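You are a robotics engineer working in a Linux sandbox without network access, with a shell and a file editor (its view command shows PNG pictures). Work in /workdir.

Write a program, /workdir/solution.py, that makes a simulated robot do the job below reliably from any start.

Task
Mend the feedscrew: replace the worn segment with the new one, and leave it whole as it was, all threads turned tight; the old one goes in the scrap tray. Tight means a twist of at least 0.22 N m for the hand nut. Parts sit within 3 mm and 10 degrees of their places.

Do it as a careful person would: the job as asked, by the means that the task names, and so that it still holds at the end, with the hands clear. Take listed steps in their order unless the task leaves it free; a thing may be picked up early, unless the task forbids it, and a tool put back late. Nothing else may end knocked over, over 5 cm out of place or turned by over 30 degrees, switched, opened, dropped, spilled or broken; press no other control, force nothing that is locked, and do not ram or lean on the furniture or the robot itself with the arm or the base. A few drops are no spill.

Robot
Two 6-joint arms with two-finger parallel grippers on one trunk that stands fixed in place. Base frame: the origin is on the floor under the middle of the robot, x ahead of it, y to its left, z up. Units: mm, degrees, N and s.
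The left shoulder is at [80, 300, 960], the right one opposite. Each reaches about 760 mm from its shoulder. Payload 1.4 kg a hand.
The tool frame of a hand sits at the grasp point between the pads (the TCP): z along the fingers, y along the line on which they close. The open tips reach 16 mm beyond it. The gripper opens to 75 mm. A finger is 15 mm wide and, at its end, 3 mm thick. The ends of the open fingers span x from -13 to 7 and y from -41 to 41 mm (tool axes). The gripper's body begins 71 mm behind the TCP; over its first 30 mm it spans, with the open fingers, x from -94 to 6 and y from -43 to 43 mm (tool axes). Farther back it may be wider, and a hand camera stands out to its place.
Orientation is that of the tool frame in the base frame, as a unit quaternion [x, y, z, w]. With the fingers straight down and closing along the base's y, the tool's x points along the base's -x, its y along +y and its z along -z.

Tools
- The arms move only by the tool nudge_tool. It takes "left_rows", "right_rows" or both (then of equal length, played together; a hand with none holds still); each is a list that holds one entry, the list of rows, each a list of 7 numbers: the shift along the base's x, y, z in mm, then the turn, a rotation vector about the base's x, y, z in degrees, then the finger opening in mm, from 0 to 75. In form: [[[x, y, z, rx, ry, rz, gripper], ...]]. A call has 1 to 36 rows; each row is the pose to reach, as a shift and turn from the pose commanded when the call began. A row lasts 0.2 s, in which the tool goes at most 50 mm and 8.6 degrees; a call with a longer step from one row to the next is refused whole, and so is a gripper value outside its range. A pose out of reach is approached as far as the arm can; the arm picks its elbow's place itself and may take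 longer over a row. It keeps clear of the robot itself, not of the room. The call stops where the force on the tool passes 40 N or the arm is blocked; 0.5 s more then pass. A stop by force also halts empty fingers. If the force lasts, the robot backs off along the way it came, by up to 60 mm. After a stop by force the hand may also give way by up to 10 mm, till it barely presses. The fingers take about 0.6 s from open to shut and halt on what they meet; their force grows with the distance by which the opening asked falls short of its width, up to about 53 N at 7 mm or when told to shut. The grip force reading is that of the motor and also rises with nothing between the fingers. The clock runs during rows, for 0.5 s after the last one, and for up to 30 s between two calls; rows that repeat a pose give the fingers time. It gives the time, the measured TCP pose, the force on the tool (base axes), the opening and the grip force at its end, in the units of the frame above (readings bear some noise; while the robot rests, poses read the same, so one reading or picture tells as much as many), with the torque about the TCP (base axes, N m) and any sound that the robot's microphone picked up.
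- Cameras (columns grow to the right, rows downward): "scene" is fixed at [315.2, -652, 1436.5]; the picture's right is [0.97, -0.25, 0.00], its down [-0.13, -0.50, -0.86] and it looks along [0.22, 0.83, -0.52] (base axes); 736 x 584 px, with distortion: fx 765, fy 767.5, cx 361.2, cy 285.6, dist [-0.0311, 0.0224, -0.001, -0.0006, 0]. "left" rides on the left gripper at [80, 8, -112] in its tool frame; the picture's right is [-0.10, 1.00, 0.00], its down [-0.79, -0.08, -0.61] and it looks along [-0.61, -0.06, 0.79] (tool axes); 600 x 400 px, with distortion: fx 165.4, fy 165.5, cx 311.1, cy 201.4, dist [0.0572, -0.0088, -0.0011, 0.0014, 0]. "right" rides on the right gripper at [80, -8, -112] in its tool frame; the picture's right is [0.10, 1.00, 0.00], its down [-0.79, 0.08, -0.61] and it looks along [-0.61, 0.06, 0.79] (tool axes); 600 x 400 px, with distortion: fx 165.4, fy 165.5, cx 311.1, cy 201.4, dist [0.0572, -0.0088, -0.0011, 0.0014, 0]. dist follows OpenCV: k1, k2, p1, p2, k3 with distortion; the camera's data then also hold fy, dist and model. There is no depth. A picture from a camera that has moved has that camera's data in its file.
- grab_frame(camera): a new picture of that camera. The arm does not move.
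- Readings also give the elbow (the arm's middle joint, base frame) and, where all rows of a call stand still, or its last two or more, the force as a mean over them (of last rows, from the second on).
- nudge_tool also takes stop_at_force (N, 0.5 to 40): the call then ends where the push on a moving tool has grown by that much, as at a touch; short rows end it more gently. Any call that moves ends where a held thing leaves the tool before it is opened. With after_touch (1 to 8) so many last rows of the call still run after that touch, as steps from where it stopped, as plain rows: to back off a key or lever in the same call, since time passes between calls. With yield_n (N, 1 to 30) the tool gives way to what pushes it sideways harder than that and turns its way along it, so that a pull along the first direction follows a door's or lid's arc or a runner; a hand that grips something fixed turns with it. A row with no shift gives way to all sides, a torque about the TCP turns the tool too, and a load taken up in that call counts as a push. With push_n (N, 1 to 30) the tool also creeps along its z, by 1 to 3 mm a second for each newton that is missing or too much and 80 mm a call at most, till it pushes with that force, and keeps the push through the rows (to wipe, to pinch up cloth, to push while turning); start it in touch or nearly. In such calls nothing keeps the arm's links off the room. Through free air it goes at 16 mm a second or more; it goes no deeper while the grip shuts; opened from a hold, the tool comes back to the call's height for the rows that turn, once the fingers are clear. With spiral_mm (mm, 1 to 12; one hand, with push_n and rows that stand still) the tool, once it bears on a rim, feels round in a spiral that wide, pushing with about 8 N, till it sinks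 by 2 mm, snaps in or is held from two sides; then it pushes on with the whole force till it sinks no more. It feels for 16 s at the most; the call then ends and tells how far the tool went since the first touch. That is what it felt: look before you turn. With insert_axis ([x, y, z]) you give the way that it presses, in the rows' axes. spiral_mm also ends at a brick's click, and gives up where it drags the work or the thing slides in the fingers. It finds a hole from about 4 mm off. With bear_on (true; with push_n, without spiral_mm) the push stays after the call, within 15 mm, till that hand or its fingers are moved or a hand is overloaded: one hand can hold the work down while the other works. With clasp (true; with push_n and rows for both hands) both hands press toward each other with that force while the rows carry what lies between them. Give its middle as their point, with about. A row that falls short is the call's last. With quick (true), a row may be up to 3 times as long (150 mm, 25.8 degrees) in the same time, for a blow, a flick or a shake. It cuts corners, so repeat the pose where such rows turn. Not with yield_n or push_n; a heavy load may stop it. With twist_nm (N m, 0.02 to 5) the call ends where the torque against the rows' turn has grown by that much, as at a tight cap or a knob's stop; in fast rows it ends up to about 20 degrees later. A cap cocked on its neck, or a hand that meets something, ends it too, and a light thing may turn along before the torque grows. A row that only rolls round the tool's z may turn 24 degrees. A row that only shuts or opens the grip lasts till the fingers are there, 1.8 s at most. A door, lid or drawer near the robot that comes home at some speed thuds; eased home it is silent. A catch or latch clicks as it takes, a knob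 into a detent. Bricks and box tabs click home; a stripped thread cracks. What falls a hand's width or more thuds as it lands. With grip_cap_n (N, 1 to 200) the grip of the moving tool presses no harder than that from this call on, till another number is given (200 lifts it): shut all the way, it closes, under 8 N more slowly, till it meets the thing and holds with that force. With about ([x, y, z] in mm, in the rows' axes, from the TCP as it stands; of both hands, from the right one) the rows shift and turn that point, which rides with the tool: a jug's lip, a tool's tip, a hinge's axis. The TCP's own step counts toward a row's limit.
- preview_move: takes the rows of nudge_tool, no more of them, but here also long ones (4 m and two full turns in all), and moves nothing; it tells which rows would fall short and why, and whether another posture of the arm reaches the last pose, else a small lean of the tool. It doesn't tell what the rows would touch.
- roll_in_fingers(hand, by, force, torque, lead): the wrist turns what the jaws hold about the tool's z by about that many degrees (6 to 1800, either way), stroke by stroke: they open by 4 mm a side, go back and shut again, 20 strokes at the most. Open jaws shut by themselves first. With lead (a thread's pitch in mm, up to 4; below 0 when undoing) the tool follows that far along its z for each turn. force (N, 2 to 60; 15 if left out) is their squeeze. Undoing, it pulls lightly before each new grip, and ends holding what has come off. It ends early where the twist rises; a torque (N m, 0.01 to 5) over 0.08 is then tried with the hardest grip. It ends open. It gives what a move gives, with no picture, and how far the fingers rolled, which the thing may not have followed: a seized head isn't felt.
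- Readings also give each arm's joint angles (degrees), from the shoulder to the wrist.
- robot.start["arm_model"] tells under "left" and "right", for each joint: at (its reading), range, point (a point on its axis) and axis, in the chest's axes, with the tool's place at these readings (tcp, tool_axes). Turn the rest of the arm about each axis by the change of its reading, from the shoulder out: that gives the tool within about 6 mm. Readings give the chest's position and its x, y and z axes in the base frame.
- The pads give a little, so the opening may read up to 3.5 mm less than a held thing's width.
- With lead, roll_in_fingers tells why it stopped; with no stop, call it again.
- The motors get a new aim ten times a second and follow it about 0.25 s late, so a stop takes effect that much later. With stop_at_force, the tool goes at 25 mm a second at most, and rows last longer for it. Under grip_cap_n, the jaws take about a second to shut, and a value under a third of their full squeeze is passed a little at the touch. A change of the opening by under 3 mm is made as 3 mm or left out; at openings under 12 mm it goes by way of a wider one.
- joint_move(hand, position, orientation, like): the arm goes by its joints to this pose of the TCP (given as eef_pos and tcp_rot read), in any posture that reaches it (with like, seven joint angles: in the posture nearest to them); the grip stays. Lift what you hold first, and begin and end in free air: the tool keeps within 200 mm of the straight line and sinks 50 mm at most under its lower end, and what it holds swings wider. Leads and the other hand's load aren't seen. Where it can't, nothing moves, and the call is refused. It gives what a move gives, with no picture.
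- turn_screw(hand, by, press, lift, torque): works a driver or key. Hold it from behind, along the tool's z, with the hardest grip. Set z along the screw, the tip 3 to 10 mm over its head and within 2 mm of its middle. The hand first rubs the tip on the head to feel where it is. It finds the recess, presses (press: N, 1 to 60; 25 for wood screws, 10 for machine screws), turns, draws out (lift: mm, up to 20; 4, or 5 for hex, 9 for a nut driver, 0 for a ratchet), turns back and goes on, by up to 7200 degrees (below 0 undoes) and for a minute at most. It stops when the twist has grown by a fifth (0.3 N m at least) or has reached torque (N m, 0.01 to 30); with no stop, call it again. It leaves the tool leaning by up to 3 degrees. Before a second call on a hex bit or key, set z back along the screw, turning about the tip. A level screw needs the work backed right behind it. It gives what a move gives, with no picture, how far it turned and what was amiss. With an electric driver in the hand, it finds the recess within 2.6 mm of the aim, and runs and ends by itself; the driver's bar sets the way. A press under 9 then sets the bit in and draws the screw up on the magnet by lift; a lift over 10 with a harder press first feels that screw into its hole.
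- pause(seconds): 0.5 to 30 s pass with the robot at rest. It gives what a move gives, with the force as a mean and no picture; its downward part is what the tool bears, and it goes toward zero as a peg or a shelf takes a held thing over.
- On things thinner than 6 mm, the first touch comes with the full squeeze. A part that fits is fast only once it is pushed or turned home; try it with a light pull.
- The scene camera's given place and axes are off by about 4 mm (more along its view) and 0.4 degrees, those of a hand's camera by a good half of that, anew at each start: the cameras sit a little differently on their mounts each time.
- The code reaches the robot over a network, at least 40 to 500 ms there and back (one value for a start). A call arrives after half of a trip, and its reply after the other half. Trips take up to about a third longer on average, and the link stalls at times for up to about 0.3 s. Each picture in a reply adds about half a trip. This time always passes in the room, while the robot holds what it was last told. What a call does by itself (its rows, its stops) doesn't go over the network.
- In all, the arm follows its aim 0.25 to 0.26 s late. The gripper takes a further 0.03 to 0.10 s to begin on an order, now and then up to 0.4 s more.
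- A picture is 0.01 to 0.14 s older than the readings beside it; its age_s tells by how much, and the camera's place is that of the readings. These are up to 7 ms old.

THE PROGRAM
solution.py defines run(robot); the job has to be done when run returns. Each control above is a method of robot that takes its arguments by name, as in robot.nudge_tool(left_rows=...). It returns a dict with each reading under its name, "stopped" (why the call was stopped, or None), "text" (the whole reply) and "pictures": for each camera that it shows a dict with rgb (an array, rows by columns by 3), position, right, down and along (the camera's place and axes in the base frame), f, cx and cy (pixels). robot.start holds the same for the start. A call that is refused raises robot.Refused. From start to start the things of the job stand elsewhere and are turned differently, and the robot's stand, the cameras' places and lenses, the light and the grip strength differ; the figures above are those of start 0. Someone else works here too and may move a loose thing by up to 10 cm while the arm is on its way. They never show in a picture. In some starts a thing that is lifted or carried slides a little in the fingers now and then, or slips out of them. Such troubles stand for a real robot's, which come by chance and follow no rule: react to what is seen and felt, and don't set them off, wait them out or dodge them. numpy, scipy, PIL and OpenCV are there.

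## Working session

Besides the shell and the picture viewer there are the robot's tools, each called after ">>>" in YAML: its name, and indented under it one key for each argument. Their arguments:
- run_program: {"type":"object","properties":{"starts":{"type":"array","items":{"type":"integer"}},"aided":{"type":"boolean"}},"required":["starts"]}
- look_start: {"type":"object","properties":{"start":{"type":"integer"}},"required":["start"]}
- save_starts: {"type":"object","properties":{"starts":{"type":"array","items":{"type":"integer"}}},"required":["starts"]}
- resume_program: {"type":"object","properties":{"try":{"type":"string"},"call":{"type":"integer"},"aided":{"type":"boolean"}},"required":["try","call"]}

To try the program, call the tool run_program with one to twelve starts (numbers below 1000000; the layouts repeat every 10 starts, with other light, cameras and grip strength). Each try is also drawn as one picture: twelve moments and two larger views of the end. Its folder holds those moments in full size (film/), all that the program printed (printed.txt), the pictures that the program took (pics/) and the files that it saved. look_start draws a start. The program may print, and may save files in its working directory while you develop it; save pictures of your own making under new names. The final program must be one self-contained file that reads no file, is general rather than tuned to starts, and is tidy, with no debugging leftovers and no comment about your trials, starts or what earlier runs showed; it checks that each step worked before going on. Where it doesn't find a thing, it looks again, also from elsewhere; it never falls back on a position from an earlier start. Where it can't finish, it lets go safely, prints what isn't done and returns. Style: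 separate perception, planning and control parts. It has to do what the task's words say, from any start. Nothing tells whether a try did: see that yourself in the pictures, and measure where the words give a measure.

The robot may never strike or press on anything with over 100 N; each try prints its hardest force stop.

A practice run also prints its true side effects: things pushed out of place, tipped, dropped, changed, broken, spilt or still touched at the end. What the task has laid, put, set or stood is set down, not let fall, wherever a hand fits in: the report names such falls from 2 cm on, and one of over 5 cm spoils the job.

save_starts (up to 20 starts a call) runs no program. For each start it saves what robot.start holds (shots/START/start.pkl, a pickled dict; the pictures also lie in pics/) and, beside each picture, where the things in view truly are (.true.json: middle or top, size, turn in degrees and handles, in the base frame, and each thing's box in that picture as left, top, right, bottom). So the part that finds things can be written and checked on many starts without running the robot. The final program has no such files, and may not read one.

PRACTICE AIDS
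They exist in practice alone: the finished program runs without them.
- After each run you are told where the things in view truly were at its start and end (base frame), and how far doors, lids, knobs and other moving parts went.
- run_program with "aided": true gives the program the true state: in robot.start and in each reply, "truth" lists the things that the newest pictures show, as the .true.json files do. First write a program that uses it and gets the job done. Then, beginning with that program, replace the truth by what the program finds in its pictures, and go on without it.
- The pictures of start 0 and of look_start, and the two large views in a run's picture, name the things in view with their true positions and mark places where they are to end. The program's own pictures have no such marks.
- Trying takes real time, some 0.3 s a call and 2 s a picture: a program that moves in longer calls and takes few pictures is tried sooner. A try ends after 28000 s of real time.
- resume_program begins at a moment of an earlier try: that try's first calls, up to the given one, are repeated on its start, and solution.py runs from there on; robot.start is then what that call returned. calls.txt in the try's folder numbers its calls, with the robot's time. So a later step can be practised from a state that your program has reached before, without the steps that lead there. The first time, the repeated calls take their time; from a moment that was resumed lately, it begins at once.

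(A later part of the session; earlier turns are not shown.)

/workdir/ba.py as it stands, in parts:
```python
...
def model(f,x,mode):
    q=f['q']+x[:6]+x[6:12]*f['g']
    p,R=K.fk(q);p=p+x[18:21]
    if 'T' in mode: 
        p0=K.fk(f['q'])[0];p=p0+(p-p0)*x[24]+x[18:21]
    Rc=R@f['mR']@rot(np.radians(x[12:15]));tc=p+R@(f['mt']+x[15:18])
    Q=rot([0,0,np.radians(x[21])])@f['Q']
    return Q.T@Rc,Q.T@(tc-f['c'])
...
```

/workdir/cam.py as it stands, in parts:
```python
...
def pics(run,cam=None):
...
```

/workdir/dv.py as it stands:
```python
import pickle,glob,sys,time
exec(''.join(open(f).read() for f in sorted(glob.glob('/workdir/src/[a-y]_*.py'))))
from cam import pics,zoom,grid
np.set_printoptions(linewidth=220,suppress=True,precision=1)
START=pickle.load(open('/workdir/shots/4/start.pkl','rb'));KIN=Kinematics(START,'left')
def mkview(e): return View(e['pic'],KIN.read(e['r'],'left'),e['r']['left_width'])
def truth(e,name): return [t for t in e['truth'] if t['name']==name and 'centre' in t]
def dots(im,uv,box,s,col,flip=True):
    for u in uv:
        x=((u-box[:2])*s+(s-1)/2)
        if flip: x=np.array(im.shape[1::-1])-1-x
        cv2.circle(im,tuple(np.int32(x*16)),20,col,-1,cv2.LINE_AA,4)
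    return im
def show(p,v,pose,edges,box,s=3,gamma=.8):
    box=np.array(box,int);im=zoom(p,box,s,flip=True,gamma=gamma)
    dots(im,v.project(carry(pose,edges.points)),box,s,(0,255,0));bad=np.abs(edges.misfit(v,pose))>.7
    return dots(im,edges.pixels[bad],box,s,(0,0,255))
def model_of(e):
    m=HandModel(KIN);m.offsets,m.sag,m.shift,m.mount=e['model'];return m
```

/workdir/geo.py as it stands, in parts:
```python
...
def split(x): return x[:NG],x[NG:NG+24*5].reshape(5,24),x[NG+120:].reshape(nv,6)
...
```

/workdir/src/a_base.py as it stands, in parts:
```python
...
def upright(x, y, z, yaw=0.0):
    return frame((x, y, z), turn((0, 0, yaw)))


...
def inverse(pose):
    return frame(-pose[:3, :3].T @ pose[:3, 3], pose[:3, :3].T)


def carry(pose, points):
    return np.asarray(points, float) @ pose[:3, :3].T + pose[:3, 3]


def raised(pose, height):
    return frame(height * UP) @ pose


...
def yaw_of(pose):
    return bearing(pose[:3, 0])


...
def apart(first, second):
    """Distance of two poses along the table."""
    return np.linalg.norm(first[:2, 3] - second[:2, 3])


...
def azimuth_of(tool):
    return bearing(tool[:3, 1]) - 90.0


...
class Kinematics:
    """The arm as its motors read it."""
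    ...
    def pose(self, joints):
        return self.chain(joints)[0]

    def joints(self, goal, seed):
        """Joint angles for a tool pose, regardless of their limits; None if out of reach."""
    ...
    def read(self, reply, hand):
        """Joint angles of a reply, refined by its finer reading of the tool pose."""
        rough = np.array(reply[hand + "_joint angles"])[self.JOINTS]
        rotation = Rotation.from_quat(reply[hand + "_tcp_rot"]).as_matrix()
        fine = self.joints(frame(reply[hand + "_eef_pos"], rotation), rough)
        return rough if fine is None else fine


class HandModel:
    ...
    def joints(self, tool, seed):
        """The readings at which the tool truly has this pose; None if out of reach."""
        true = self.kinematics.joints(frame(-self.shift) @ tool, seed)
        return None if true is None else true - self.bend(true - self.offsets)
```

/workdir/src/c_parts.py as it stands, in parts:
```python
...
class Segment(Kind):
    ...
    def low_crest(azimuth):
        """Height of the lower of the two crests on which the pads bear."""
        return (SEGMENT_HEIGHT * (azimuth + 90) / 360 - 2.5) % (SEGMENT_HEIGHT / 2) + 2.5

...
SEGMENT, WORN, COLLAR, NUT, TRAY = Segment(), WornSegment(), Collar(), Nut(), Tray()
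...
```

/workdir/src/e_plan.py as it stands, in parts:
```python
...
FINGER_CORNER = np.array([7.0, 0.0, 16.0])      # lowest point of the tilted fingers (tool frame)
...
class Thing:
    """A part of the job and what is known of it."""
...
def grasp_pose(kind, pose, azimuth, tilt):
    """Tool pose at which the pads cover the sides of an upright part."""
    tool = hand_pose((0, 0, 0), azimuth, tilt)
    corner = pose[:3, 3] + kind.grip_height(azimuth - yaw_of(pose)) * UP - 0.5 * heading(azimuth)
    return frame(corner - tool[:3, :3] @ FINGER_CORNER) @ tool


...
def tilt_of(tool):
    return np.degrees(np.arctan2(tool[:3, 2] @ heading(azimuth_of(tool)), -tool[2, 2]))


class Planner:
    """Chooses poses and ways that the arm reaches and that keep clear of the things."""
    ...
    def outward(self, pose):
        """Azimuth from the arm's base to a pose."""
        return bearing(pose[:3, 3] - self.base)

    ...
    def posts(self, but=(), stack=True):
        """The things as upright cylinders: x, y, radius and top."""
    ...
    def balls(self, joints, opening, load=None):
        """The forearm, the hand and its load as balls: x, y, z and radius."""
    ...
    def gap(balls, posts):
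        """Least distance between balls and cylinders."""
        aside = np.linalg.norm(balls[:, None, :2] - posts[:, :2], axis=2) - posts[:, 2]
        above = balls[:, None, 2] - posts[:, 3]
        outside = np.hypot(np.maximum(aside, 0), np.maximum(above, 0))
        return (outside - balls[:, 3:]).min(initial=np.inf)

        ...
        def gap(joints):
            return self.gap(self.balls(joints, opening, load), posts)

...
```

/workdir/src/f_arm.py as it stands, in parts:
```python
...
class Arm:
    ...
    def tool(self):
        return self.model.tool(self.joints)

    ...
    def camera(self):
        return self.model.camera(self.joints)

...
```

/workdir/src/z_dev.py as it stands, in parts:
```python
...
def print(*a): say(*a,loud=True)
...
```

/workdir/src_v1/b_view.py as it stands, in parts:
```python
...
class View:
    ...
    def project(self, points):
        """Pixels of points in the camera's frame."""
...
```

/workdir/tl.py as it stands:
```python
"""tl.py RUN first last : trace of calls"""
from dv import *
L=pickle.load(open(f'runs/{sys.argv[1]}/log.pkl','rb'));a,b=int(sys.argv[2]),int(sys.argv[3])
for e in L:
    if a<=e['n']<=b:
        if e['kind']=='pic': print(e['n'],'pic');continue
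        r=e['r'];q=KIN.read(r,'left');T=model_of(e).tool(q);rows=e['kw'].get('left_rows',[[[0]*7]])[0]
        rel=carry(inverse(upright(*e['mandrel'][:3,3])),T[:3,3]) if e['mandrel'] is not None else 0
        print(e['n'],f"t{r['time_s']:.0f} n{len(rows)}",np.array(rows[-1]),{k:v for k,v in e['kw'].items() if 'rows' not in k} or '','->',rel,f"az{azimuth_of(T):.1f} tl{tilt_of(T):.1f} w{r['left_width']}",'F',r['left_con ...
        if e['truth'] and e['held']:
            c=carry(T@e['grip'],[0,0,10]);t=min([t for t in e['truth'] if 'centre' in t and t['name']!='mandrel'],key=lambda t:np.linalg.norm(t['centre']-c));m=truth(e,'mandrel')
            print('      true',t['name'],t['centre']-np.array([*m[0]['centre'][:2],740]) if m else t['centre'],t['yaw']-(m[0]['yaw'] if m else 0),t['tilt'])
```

```bash
cd /workdir; python tl.py 028_start34 222 224 | cut -c1-170;  python tl.py 028_start36 302 303 | cut -c1-170; python tl.py 028_start39 213 214 | cut -c1-170; python - <<'E'
from dv import *
for s,n in ((34,223),(36,302),(39,213)):
    e=pickle.load(open(f'runs/028_start{s}/log.pkl','rb'))[n-1];print([l for l in e['r']['text'].split('\n') if not l.startswith(('left','right','chest','truth','time'))])
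E
python tl.py 028_start34 293 316 | cut -c1-150 | sed 's/\[[^]]*\]  *->/->/' | paste - - | cut -c1-190
```

```text
222 pic
223 t532 n6 [ 5.6 -2.5 73.5 -0.4 -1.1 -0.2  0. ]  -> [-173.1  113.3   87.6] az44.6 tl48.4 w0.0 F [-0.4, 0.5, 1.0] Mz 0.02 stopped in row 6 (left hand): the held thing lef
      true segment [-86.  32.  14.] 261.0 180
224 t533 n2 [ 0.  0.  0.  0.  0.  0. 75.]  -> [-173.1  113.3   87.6] az44.6 tl48.4 w74.9 F [0.5, 0.3, -0.7] Mz 0.0 
302 t672 n6 [ 4.  -6.2 79.3 -1.3 -1.2  0.2  0. ]  -> [-143.8 -224.5   86.6] az-44.7 tl35.0 w0.0 F [0.8, -0.6, -0.8] Mz -0.06 stopped in row 6 (left hand): the held thing 
      true segment [-135. -254.   14.] -31.0 0
303 t674 n2 [ 0.  0.  0.  0.  0.  0. 75.]  -> [-143.6 -224.2   86.2] az-44.7 tl35.0 w75.0 F [0.0, 0.9, -0.3] Mz 0.02 
213 t444 n6 [ 8.1  0.3 77.1  0.2 -1.7  0.2  0. ]  -> [-108.1  155.7   89. ] az-45.7 tl48.0 w0.0 F [0.6, -0.1, 0.3] Mz 0.01 stopped in row 6 (left hand): the held thing le
      true segment [-68. 182.  14.] -17.0 0
214 t445 n2 [ 0.  0.  0.  0.  0.  0. 75.]  -> [-108.1  155.5   89. ] az-45.7 tl47.9 w75.0 F [-0.1, -0.1, -0.2] Mz 0.02 
['stopped in row 6 (left hand): the held thing left the tool; the commanded pose is now the measured one']
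['stopped in row 6 (left hand): the held thing left the tool; the commanded pose is now the measured one']
['stopped in row 6 (left hand): the held thing left the tool; the commanded pose is now the measured one']
293 t683 n2 [0. 0. 0. 0. 0. 0. 0.] {'grip_cap_n': 200} -> [ 80.1 147.8  20.5] az-0.1 tl35.1 w52.8 F [-1.8, 0.0, 2.6] Mz -0.07 	294 pic
295 t685 n6 -> [ 77.  147.7  80.4] az-0.2 tl34.5 w52.8 F [-3.7, 0.5, -2.4] Mz 0.03 	      true segment [ 83. 149.  73.] 3.0 1
296 t690 n19 -> [-88.1   4.6 186.7] az-2.9 tl34.3 w51.5 F [-4.1, 1.5, -1.3] Mz 0.05 	      true segment [-83.   2. 184.] -2.0 4
297 pic	298 t692 n5 -> [-60.8   2.3 200.8] az-2.9 tl34.6 w51.5 F [-3.5, 2.3, -1.8] Mz 0.03 
      true segment [-55.   2. 197.] -2.0 4	299 t694 n5 -> [ -6.7   0.5 199.5] az-3.4 tl34.7 w51.5 F [-5.0, 1.1, -2.4] Mz 0.06 
      true segment [ -2.   0. 196.] -2.0 4	300 t696 n4 -> [ -7.2   2.6 192. ] az-2.9 tl34.5 w51.5 F [0.1, -0.2, 1.0] Mz -0.01 
      true segment [ -2.   1. 188.] -2.0 4	301 t698 n9 -> [ -6.4   1.7 192. ] az-3.1 tl34.5 w51.5 F [1.9, -1.1, -0.7] Mz -0.01 
      true segment [ -1.   1. 187.] -2.0 4	302 t701 n9 -> [ -6.6   1.8 193. ] az-3.0 tl34.5 w51.5 F [2.8, -1.0, 0.4] Mz 0.02 
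      true segment [ -1.   2. 188.] -2.0 4	303 t704 n9 -> [ -5.8   2.  192. ] az-3.0 tl34.8 w51.5 F [-2.0, 0.4, -2.1] Mz -0.01 
      true segment [ -1.   2. 188.] -2.0 4	304 t706 n11 -> [-10.1  -0.1 179.6] az-3.4 tl33.2 w51.5 F [6.0, -1.2, -0.5] Mz -0.01 
      true segment [ -4.   1. 175.] -2.0 5	305 t710 n11 -> [ -8.2  -0.2 172. ] az-3.3 tl33.9 w51.5 F [4.5, -3.5, 0.3] Mz 0.0 
      true segment [ -2.   1. 167.] -2.0 5	306 t712 n11 -> [ -6.2  -0.6 163.3] az-3.4 tl34.3 w51.5 F [6.5, -1.6, -0.5] Mz 0.01 
      true segment [  0.   1. 158.] -2.0 5	307 t716 n11 -> [ -6.2  -0.7 159.5] az-3.2 tl34.9 w51.5 F [4.0, -2.3, 0.5] Mz -0.01 
      true segment [  0.   1. 155.] -2.0 5	308 t718 n11 -> [ -5.9   0.1 154. ] az-3.9 tl34.7 w51.5 F [4.9, -1.8, 1.2] Mz -0.03 
      true segment [  0.   0. 149.] -3.0 4	309 t721 n11 -> [ -5.5   1.1 151.9] az-3.9 tl35.0 w51.5 F [3.7, -2.2, 2.2] Mz 0.05 
      true segment [  0.   0. 147.] -3.0 4	310 t724 n11 -> [ -5.3   1.  150.8] az-4.1 tl34.8 w51.2 F [3.5, -2.5, 1.9] Mz -0.05 
      true segment [  0.   0. 147.] -3.0 4	311 t727 n11 -> [ -5.3   1.  150.4] az-3.9 tl35.0 w51.2 F [2.6, -2.5, 1.9] Mz -0.01 
      true segment [  0.   0. 146.] -3.0 4	312 t730 n11 -> [ -5.4   0.5 149.9] az1.6 tl35.0 w51.2 F [4.7, -2.0, 3.6] Mz -0.02 
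      true segment [  0.   0. 146.] 2.0 4	313 t734 n12 -> [ -5.5   1.6 149.5] az-9.7 tl35.1 w51.2 F [5.5, -3.4, 2.9] Mz 0.05 
      true segment [  0.   0. 145.] -9.0 4	314 t737 n13 -> [ -5.7   0.  148.6] az7.0 tl35.3 w51.2 F [6.0, -3.2, 3.1] Mz -0.13 
      true segment [  0.   0. 145.] 7.0 4	315 t740 n13 -> [ -5.6   1.8 147.1] az-15.7 tl34.9 w51.2 F [4.3, -2.7, 3.3] Mz 0.11 
      true segment [  0.   0. 144.] -15.0 3	316 t744 n12 -> [ -5.5   1.2 146.6] az-4.4 tl35.3 w51.2 F [3.1, -3.4, 3.0] Mz -0.01 
      true segment [  0.   0. 143.] -4.0 3	
```

```bash
cd /workdir; cat > tl.py <<'E'
"""tl.py RUN first last [q]: compact trace of calls"""
from dv import *
L=pickle.load(open(f'runs/{sys.argv[1]}/log.pkl','rb'));a,b=int(sys.argv[2]),int(sys.argv[3])
f=lambda v:' '.join(f'{x:.0f}' for x in v)
for e in L:
    if a<=e['n']<=b and e['kind']!='pic':
        r=e['r'];q=KIN.read(r,'left');T=model_of(e).tool(q);rows=e['kw'].get('left_rows',[[[0]*7]])[0]
        rel=T[:3,3]-e['mandrel'][:3,3] if e['mandrel'] is not None else T[:3,3];s=''
        if e['truth'] and e['held']:
            c=carry(T@e['grip'],[0,0,10]);t=min([t for t in e['truth'] if 'centre' in t and t['name']!='mandrel'],key=lambda t:np.linalg.norm(t['centre']-c));m=truth(e,'mandrel')
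            s=f"| {f(t['centre']-np.array([*m[0]['centre'][:2],740]) if m else t['centre'])} y{t['yaw']-(m[0]['yaw'] if m else 0):.0f} t{t['tilt']}"+(f" M{f(m[0]['centre'])} t{m[0]['tilt']}" if m and 'm' in sys.argv[4:] else '')
        print(e['n'],f"n{len(rows)}",f(rel),f"az{azimuth_of(T):.0f} tl{tilt_of(T):.0f} w{r['left_width']} F",f(r['left_contact_force']),s,*(['q',f(q)] if 'q' in sys.argv[4:] else []),(r['stopped'] or '')[:60])
E
grep -B4 -A4 "sticks" runs/028_start3[58]/trace.txt | grep -v "mandrel err" | cut -c23-150; python tl.py 028_start35 166 182 m q;python tl.py 028_start38 190 206 m
```

```text
.txt-159@397 == 5 take off the segment 3
.txt-161@400  on shaft segment 3 0.0
.txt-165@407  shut segment 3 True w 52.1 az 10 u 8.1 seen [ 3.1 -0.8 -6.2] [ 1.5  4.  -0.2]
.txt:180@450 Trouble: the segment 3 sticks on the shaft.
.txt-197@500  let go stack [496.1  39.7 881.3]
.txt-201@504  on shaft segment 3 0.0
.txt-205@511  shut segment 3 True w 52.3 az 10 u 8.4 seen [ 0.2 -0.3 -2. ] [0.8 0.9 0.3]

.txt-184@424 == 6 put the worn segment in the scrap tray
.txt-186@429  on shaft worn segment 0.0
.txt-190@435  shut worn segment True w 52.3 az 15 u 8.4 seen [-0.7 -0.3 -3.2] [ 0.7  0.9 -1.3]
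.txt:204@471 Trouble: the worn segment sticks on the shaft.
.txt-213@494  let go stack [495.   69.2 862.8]
.txt-217@498  on shaft worn segment 0.0
.txt-221@504  shut worn segment True w 52.3 az 10 u 8.1 seen [-0.  -0.3 -2.9] [ 1.7  1.3 -0. ]
166 n4 -4 1 104 az-21 tl35 w52.1 F 0 -1 -5 | 0 1 100 y-1 t1 M493 38 826 t0 q 32 36 93 17 96 7 
167 n11 -3 -0 105 az-22 tl35 w52.1 F 6 -4 -3 | 0 1 100 y-1 t2 M493 38 826 t0 q 32 36 93 16 95 7 
168 n11 -3 -0 108 az-23 tl35 w52.1 F 4 -3 -1 | 0 0 104 y-2 t2 M493 38 826 t0 q 32 36 92 17 95 6 
169 n11 -3 0 110 az-23 tl35 w51.8 F 5 -3 -1 | 0 0 106 y-2 t2 M493 38 826 t0 q 32 36 92 18 95 6 
170 n11 -3 0 112 az-23 tl35 w51.8 F 4 -4 -3 | 0 0 107 y-2 t2 M493 38 826 t0 q 32 36 92 18 95 6 
171 n5 -4 -1 116 az-22 tl34 w51.8 F 2 -1 -9 | 0 1 111 y-1 t2 M493 38 826 t0 q 33 36 91 20 96 7 
172 n11 -3 -0 115 az-22 tl35 w51.8 F 4 -2 -3 | 0 0 111 y-1 t2 M493 38 826 t0 q 32 35 91 18 95 6 
173 n11 -3 1 118 az-23 tl35 w51.6 F 3 -3 -2 | 0 0 114 y-2 t2 M493 38 826 t0 q 32 35 91 20 96 5 
174 n11 -3 0 120 az-23 tl35 w51.6 F 4 -3 -3 | 0 0 116 y-2 t2 M493 38 826 t0 q 32 35 91 20 96 5 
175 n11 -3 0 121 az-17 tl35 w51.6 F 5 -4 -2 | 0 0 117 y4 t2 M493 38 826 t0 q 33 35 90 21 99 11 
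176 n12 -3 1 121 az-29 tl35 w51.6 F 6 -4 -2 | 0 1 117 y-8 t2 M493 38 826 t0 q 32 35 91 20 92 -0 
177 n13 -3 0 123 az-11 tl35 w51.6 F 6 -5 -3 | 0 0 118 y9 t2 M493 38 826 t0 q 34 36 88 23 103 16 
178 n13 -2 1 123 az-35 tl35 w51.6 F 6 -5 -4 | 0 1 118 y-13 t2 M493 38 826 t0 q 31 35 91 20 88 -6 
179 n12 -3 1 124 az-23 tl35 w51.6 F 5 -4 -2 | 0 0 119 y-2 t2 M493 38 826 t0 q 33 35 90 20 96 5 
180 n11 -3 1 124 az-23 tl35 w51.6 F 0 -1 -5 | 0 0 120 y-2 t2 M493 38 826 t0 q 33 35 91 20 96 5 
181 n4 -4 -0 125 az-24 tl35 w51.6 F -2 1 -7 | 0 1 121 y-3 t2 M493 38 826 t0 q 33 35 90 20 96 4 
182 n11 -3 1 125 az-25 tl35 w51.6 F 4 -3 -2 | 0 1 121 y-4 t2 M493 38 826 t0 q 32 34 90 20 95 3 
191 n4 -7 2 77 az-13 tl48 w52.3 F -2 1 -4 | 0 0 73 y0 t1 M495 71 826 t0 
192 n6 -7 3 94 az-13 tl48 w52.3 F 2 -2 -7 | 0 0 90 y0 t1 M495 71 826 t0 
193 n11 -7 0 96 az-13 tl48 w52.3 F 4 -2 -3 | 0 0 92 y0 t2 M495 71 826 t0 
194 n11 -7 1 98 az-13 tl48 w52.3 F 2 -2 -1 | 0 0 94 y-1 t2 M495 71 826 t0 
195 n11 -7 1 102 az-13 tl48 w51.9 F 3 -2 -2 | 0 0 98 y-1 t2 M495 71 826 t0 
196 n11 -7 1 103 az-13 tl48 w51.9 F 3 -3 -2 | 0 0 100 y-1 t2 M495 71 826 t0 
197 n5 -9 3 106 az-14 tl47 w51.9 F 6 -4 -10 | 0 0 101 y1 t2 M493 71 826 t0 
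198 n11 -8 2 105 az-14 tl48 w51.9 F 2 -2 -3 | 0 0 101 y0 t2 M493 71 826 t0 
199 n11 -9 2 106 az-15 tl48 w51.9 F 3 -3 -1 | 0 0 102 y0 t2 M493 71 826 t0 
200 n11 -8 2 108 az-15 tl48 w51.9 F 4 -2 -1 | 0 0 104 y-1 t2 M493 71 826 t0 
201 n11 -8 2 109 az-15 tl48 w51.9 F 4 -3 -3 | 0 0 105 y-1 t2 M493 71 826 t0 
202 n11 -8 2 110 az-15 tl48 w51.9 F 2 -2 -3 | 0 0 107 y-1 t2 M493 71 826 t0 
203 n11 -8 2 111 az-15 tl48 w51.9 F 4 -2 -1 | 0 0 107 y-2 t2 M493 71 826 t0 
204 n11 -8 2 112 az-15 tl48 w51.5 F 5 -4 -4 | 0 0 108 y-2 t2 M493 71 826 t0 
205 n4 -9 1 112 az-15 tl47 w51.5 F 2 -2 -7 | 0 0 108 y-2 t2 M493 71 826 t0 
206 n11 -8 2 112 az-16 tl48 w51.5 F 3 -2 -2 | 0 0 108 y-3 t2 M493 71 826 t0 
```

```bash
cd /workdir; cat > t5.py <<'E'
from dv import *
rows=[]
for f in sorted(glob.glob('runs/02[78]*/log.pkl')+glob.glob('runs/023*/log.pkl'))if len(sys.argv)<2 else sorted(glob.glob(f'runs/{sys.argv[1]}*/log.pkl')):
    L=pickle.load(open(f,'rb'));cur=None
    for e in L:
        if e['kind']=='pic' or 'held' not in e: continue
        r=e['r']
        if not e['held'] or 'segment' not in e['held']:
            if cur and cur['w']: rows.append(cur)
            cur=None;w0=r['left_width'];F=r['left_gripper_force'];continue
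        T=model_of(e).tool(KIN.read(r,'left'));P=T@e['grip'];c=carry(P,[0,0,14])
        ts=[t for t in e['truth'] if 'segment' in t['name'] and 'centre' in t]
        t=min(ts,key=lambda t:np.linalg.norm(t['centre']-c)) if ts else None
        if cur is None: cur=dict(run=f[5:8]+'_'+f.split('start')[1][:2],n=e['n'],name=e['held'][:4],u=SEGMENT.low_crest(azimuth_of(T)-yaw_of(P)),T=tilt_of(T),w0=w0,F=F,w=[],src='S' if apart(T,e['mandrel'])<30 else 'T',c=carry(inverse(e['grip']),FINGER_CORNER)[2],calls=0)
        cur['calls']+=apart(T,e['mandrel'])<30
        if t and r['left_width']>30 and apart(T,e['mandrel'])>40 and P[2,3]>765 and np.linalg.norm(t['centre']-c)<15: cur['w'].append((r['left_width'],min(t['tilt'],180-t['tilt'])))
for r in sorted(rows,key=lambda r:r['u']): print(f"u{r['u']:.0f} c{r['c']:.0f} T{r['T']:.0f}{r['src']} {r['run'][2:]} F{r['F']:.0f} {r['w0']}>{r['w'][-1][0]} t{r['w'][-1][1]} k{r['calls']}",end=' | ')
E
python t5.py
```

```text
u5 c2 T49T 7_32 F52 52.5>52.5 t1 k28 | u7 c4 T35S 3_14 F56 52.4>52.4 t1 k4 | u7 c4 T35S 3_28 F51 52.7>52.7 t1 k4 | u7 c4 T35S 3_25 F58 52.8>52.8 t0 k4 | u7 c3 T34S 3_28 F52 52.7>52.7 t1 k4 | u7 c3 T35S 3_25 F58 52.6>52.6 t1 k4 | u7 c1 T48T 8_31 F54 52.7>52.7 t0 k19 | u8 c2 T47T 8_34 F56 52.5>52.5 t0 k24 | u8 c1 T47T 8_36 F50 52.6>49.9 t10 k25 | u8 c0 T34T 8_36 F50 52.3>52.3 t1 k16 | u8 c1 T35T 8_31 F54 52.5>52.5 t0 k17 | u8 c1 T35T 8_31 F54 52.5>52.5 t0 k11 | u8 c1 T48S 8_31 F54 52.5>52.5 t1 k7 | u8 c-1 T35S 8_31 F54 52.3>52.3 t1 k4 | u8 c2 T49T 8_36 F50 52.1>52.1 t2 k37 | u8 c1 T35S 8_31 F54 52.3>52.3 t0 k6 | u8 c1 T48S 8_38 F52 52.3>52.3 t2 k10 | u8 c-0 T34T 8_34 F56 52.5>52.5 t1 k17 | u8 c1 T30T 8_35 F57 52.6>52.6 t1 k0 | u8 c2 T48S 8_35 F58 52.3>52.3 t2 k7 | u8 c2 T35T 8_34 F55 52.5>52.1 t1 k15 | u8 c1 T35S 8_34 F56 52.1>51.8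 t2 k4 | u8 c2 T48S 8_34 F56 52.1>51.2 t4 k7 | u8 c2 T35S 8_34 F56 52.1>52.1 t1 k6 | u8 c1 T35S 8_34 F56 52.1>51.8 t3 k12 | u8 c2 T34T 8_34 F56 52.8>51.5 t4 k27 | u8 c1 T35T 8_36 F50 51.8>51.8 t2 k14 | u8 c1 T35S 8_35 F58 52.3>52.3 t1 k6 | u8 c3 T46T 3_20 F53 52.5>52.5 t1 k25 | u8 c1 T35S 8_38 F51 52.3>52.3 t2 k4 | u8 c2 T35S 8_38 F52 52.6>52.3 t1 k6 | u8 c2 T35S 8_36 F50 52.4>52.3 t1 k4 | u8 c1 T35S 8_36 F50 52.3>52.2 t1 k6 | u8 c3 T47S 8_36 F50 52.7>52.7 t1 k7 | u8 c1 T35S 8_35 F58 52.3>52.3 t1 k4 | u9 c1 T30T 8_35 F58 52.6>52.6 t1 k0 | u9 c1 T48T 8_30 F53 52.6>52.6 t0 k24 | u9 c1 T29T 8_35 F58 52.6>52.6 t1 k0 | u10 c2 T29T 8_35 F58 52.8>52.8 t0 k0 | u10 c3 T34T 3_20 F52 52.6>52.6 t0 k17 | u10 c3 T34T 3_20 F52 52.6>52.6 t0 k11 | u10 c3 T34T 8_30 F53 52.6>52.6 t1 k14 | u10 c3 T34T 8_30 F53 52.4>52.4 t1 k15 | u10 c2 T48S 8_30 F53 52.8>52.4 t1 k7 | u10 c4 T46S 3_20 F53 52.6>52.6 t1 k4 | u10 c2 T35S 8_30 F53 52.4>52.4 t1 k4 | u10 c4 T35S 3_20 F53 52.4>52.4 t1 k4 | u10 c3 T35S 8_30 F53 52.6>52.4 t0 k6 | u10 c3 T34S 3_20 F53 52.5>52.5 t1 k4 | u14 c7 T48T 8_37 F53 52.4>52.4 t0 k16 | u15 c5 T35T 8_39 F55 52.4>52.4 t0 k18 | u15 c5 T35T 8_37 F53 52.4>52.4 t0 k12 | u15 c4 T47T 8_34 F56 52.8>52.8 t1 k0 | u15 c7 T34S 8_37 F53 52.4>52.4 t0 k4 | u15 c7 T48S 8_37 F53 52.4>52.1 t3 k7 | u15 c5 T34S 8_37 F53 52.4>51.7 t4 k6 | u15 c6 T35T 8_39 F55 52.0>52.0 t2 k14 | u15 c6 T34T 8_37 F53 52.4>52.4 t0 k16 | u15 c6 T48S 8_39 F55 52.8>52.8 t1 k7 | u15 c6 T35S 8_39 F55 52.4>52.4 t1 k4 | u15 c7 T35S 8_39 F54 52.2>52.2 t1 k6 | u16 c5 T34T 7_32 F53 52.8>52.8 t1 k20 | u16 c5 T34S 3_29 F55 52.6>52.6 t0 k4 | u16 c4 T35S 3_29 F55 52.6>52.6 t1 k4 | u16 c6 T35T 7_32 F53 52.8>52.8 t1 k15 | u16 c6 T48S 7_32 F53 52.8>52.8 t0 k7 | u16 c6 T35S 7_32 F53 52.5>52.5 t0 k4 | u16 c6 T35S 7_32 F53 52.8>52.8 t0 k6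 | u16 c4 T47T 8_39 F55 52.8>52.6 t1 k20 | 
```

```bash
cd /workdir; python tl.py 028_start38 230 240 q; cat > t6.py <<'E'
from dv import *
def planner(e):
    pl=Planner(model_of(e));pl.mandrel=e['mandrel'];K=lambda n:TRAY if 'tray' in n else NUT if 'nut' in n else COLLAR if 'collar' in n else WORN if 'worn' in n else SEGMENT
    pl.things=[Thing(n,K(n),p,w) for n,p,w in e['things']];return pl
if __name__=='__main__':
  for run,n in (('028_start35',232),('028_start38',232)):
    e=pickle.load(open(f'runs/{run}/log.pkl','rb'))[n-1];pl=planner(e);tray=pl.things[-1];worn=pl.things[-3]
    print(run,[(t.name,t.pose[:2,3]) for t in pl.things if t.where=='table'],e['model'][0])
    for tilt in (20,25,30,35,40,48):
      o=[]
      for az in (-20,0,20):
        a=pl.outward(tray.pose)+az;T=grasp_pose(COLLAR,upright(*tray.pose[:2,3],744),a,tilt);q=pl.model.joints(T,[40,50,70,20,90,0]);q2=pl.model.joints(raised(T,65),[40,50,70,20,90,0])
        o.append(None if q is None else f"{q[2]:.0f},{q[3]:.0f} up {None if q2 is None else q2[2:4].round()} gap {pl.gap(pl.balls(q,75),pl.posts(but=[tray])):.0f}")
      print(tilt,o)
E
python t6.py; head -3 runs/028_start33/trace.txt | cut -c1-250; python tl.py 028_start33 22 37 q
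```

```text
230 n6 -10 3 187 az-18 tl47 w52.3 F 0 1 -2 | -3 0 185 y1 t2 q 30 18 107 9 98 9 
231 n5 -9 7 196 az-18 tl47 w52.3 F -2 1 -4 | -3 2 194 y1 t2 q 30 17 105 11 98 9 
232 n6 -76 28 209 az-18 tl47 w52.3 F 4 -2 -0 | -70 25 209 y1 t2 q 33 2 120 13 100 11 
233 n19 69 -200 129 az-41 tl47 w52.3 F 5 -5 -1 | 73 -204 124 y-22 t2 q 40 65 41 27 89 0 
235 n5 87 -217 60 az-41 tl48 w52.3 F -2 3 0 | 91 -220 55 y-22 t2 q 41 84 18 30 89 0 
236 n5 88 -215 26 az-41 tl48 w52.3 F -2 -0 0 | 91 -220 21 y-22 t2 q 40 86 21 25 89 1 
237 n5 90 -219 23 az-40 tl49 w52.3 F -3 4 1 | 97 -224 14 y55 t0 q 41 86 23 21 90 1 
238 n2 93 -218 26 az-40 tl49 w64.0 F -3 3 0 | 93 -224 18 y-21 t0 q 40 86 23 22 90 1 
239 n2 94 -218 29 az-40 tl49 w74.9 F -2 2 1  q 40 87 21 23 90 1 
240 n2 94 -219 29 az-40 tl50 w74.9 F -2 2 1  q 40 86 22 22 90 1 
028_start35 [('hand nut', array([491.6, 208.5])), ('end collar', array([372.2, 119.8])), ('segment 4', array([409.2, -88.8])), ('segment 3', array([583. , 159.9])), ('new segment', array([369.5, 236.1])), ('scrap tray', array([ 556.1, -193.8]))] [-0.  -0.8  0.3 -0.3  0.6  2.1]
20 [None, None, None]
25 [None, None, None]
30 [None, None, None]
35 [None, None, None]
40 [None, None, None]
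48 [None, None, None]
028_start38 [('hand nut', array([514.6, 226.5])), ('end collar', array([368.7, -42.3])), ('segment 4', array([379.8, 177.3])), ('segment 3', array([607.8, 184. ])), ('new segment', array([430.7, 286.7])), ('scrap tray', array([ 589.7, -153.6]))] [ 0.  -0.6  0.2 -0.6  0.7 -0.7]
20 [None, None, None]
25 [None, None, None]
30 [None, None, None]
35 [None, None, None]
40 [None, None, None]
48 [None, None, None]
22@33 survey [3.5 1.7 1.7 1.8 2.1 1.5 0.7 0.9 1.  2.7] err [-2.1  1.9  0. ] yaw -0 tilt 0 [ 0.  -1.2  0.5  3.3  1.4  0.9] new err [100.1 -73.1 -27.9] yaw 122 tilt 0 tray err [-0.8 -3.9 -1.8] yaw -90 tilt 0
22@33 == 0 turn the new segment to face the hand
24@42  look new segment False [582.1 -17.1] err [100.1 -73.1 -27.8] yaw 122 tilt 0
23 n24 97 -74 82 az-61 tl30 w74.9 F -6 4 0  q 30 69 33 47 74 -29 
25 n18 53 -44 175 az-31 tl29 w74.9 F 6 -4 1  q 32 45 59 43 88 -0 
27 n12 80 5 237 az-66 tl30 w74.9 F -13 5 -6  q 23 57 21 74 70 -41 
28 n3 68 7 214 az-66 tl26 w74.9 F -25 10 -16  q 23 57 25 74 70 -40 
29 n4 72 6 204 az-66 tl26 w74.9 F 5 -2 1  q 23 58 26 73 70 -40 stopped in row 1 (left hand): the force on the tool passed i
30 n2 71 6 198 az-66 tl26 w74.9 F 9 -4 2  q 23 59 25 73 70 -40 
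31 n9 94 -69 91 az-61 tl30 w74.9 F 7 -4 1  q 29 67 35 48 73 -28 
32 n3 101 -73 83 az-61 tl30 w74.9 F -9 5 -0  q 30 70 32 47 73 -29 
34 n18 50 -45 177 az-31 tl30 w74.9 F 6 -4 1  q 32 43 60 42 89 -0 
36 n8 77 3 254 az-66 tl31 w74.9 F -7 2 -1  q 23 55 21 74 70 -41 
37 n4 67 5 204 az-66 tl26 w74.9 F -16 8 -5  q 23 58 26 73 70 -40 stopped in row 4 (left hand): the force on the tool passed i
```

```bash
cd /workdir; python - <<'E'
from dv import *
L=pickle.load(open('runs/028_start33/log.pkl','rb'))
for n in (27,28,29,46):
    e=L[n-1];print(n,[l[:330] for l in e['r']['text'].split('\n') if not l.startswith(('left_','right','chest','truth','time','left j'))],e['r']['left_moment'],e['r']['left_elbow'],e['r']['left_eef_pos'])
    print(np.array(e['kw']['left_rows'][0])[[0,-1]])
KR=Kinematics(START,'right');print(KR.axes,KIN.axes,KR.limits,KR.points[0])
P=pics('028_start33');ims=[]
for e in P[:3]:
    v=mkview(e);m=model_of(P[-1]);cam=m.camera(v.joints);im=e['pic']['rgb'][:,:,::-1].copy()
    for p,c in (((582,-17,754),(0,0,255)),((330,147,754),(0,255,0))): cv2.circle(im,tuple(np.int32(v.project(carry(inverse(cam),[p]))[0])),12,c,1)
    ims.append(im[::-1,::-1][130:,100:500])
cv2.imwrite('v/a.png',np.hstack(ims))
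E
```

```text
27 [] [-0.16, -0.5, 0.08] [281.9, 206.1, 1104.1] [556.4, 56.2, 986.5]
[[  2.4  -0.6  -4.6   0.8   1.8  -0.1  75. ]
 [ 16.3  57.6  48.3   4.2   0.3 -35.3  75. ]]
28 [] [-0.32, -0.63, -0.07] [282.9, 203.9, 1102.1] [545.2, 57.9, 961.7]
[[-10.2  -1.7   0.5   1.4   1.5   0.6  75. ]
 [-15.7  -0.6   1.4   2.    2.5   0.7  75. ]]
29 ["left hand out of reach, approached as far as the arm can: row 1 (row 1: the arm can't take that pose from this posture; short by 10.0 mm and 1.0 degrees)", 'stops so far: 1, the hardest at 40 N', 'stopped in row 1 (left hand): the force on the tool passed its limit at 40 N (the readings are from after the stop); the commanded pose is now the measured one'] [-0.01, -0.06, 0.03] [285.0, 203.1, 1097.9] [548.8, 56.8, 951.9]
[[ 0.1  0.4  9.  -0.1 -1.  -0.8 75. ]
 [-1.8  1.1 26.6 -0.6 -2.3 -1.  75. ]]
46 ["left hand out of reach, approached as far as the arm can: row 1 (row 1: the arm can't take that pose from this posture; short by 32.0 mm and 3.0 degrees)", 'stops so far: 2, the hardest at 40 N'] [-0.18, -0.2, -0.06] [292.2, 199.1, 1083.7] [545.2, 56.0, 953.0]
[[-1.3  0.6 31.4 -1.4 -2.6  0.9 75. ]
 [-1.   7.9 55.  -2.2 -4.6  1.7 75. ]]
[[ 0.   0.   1. ]
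 [-0.2  1.   0. ]
 [-0.2  1.   0. ]
 [-0.2  1.   0. ]
 [-1.  -0.2 -0. ]
 [ 0.   0.  -1. ]] [[ 0.  0. -1.]
 [-0.  1.  0.]
 [-0.  1.  0.]
 [-0.  1.  0.]
 [ 1.  0.  0.]
 [-0. -0.  1.]] [[-148.  173.]
 [ -88.  118.]
 [  12.  175.]
 [ -88.   88.]
 [   2.  178.]
 [-118.  118.]] [  60.1 -300.   919.1]
```

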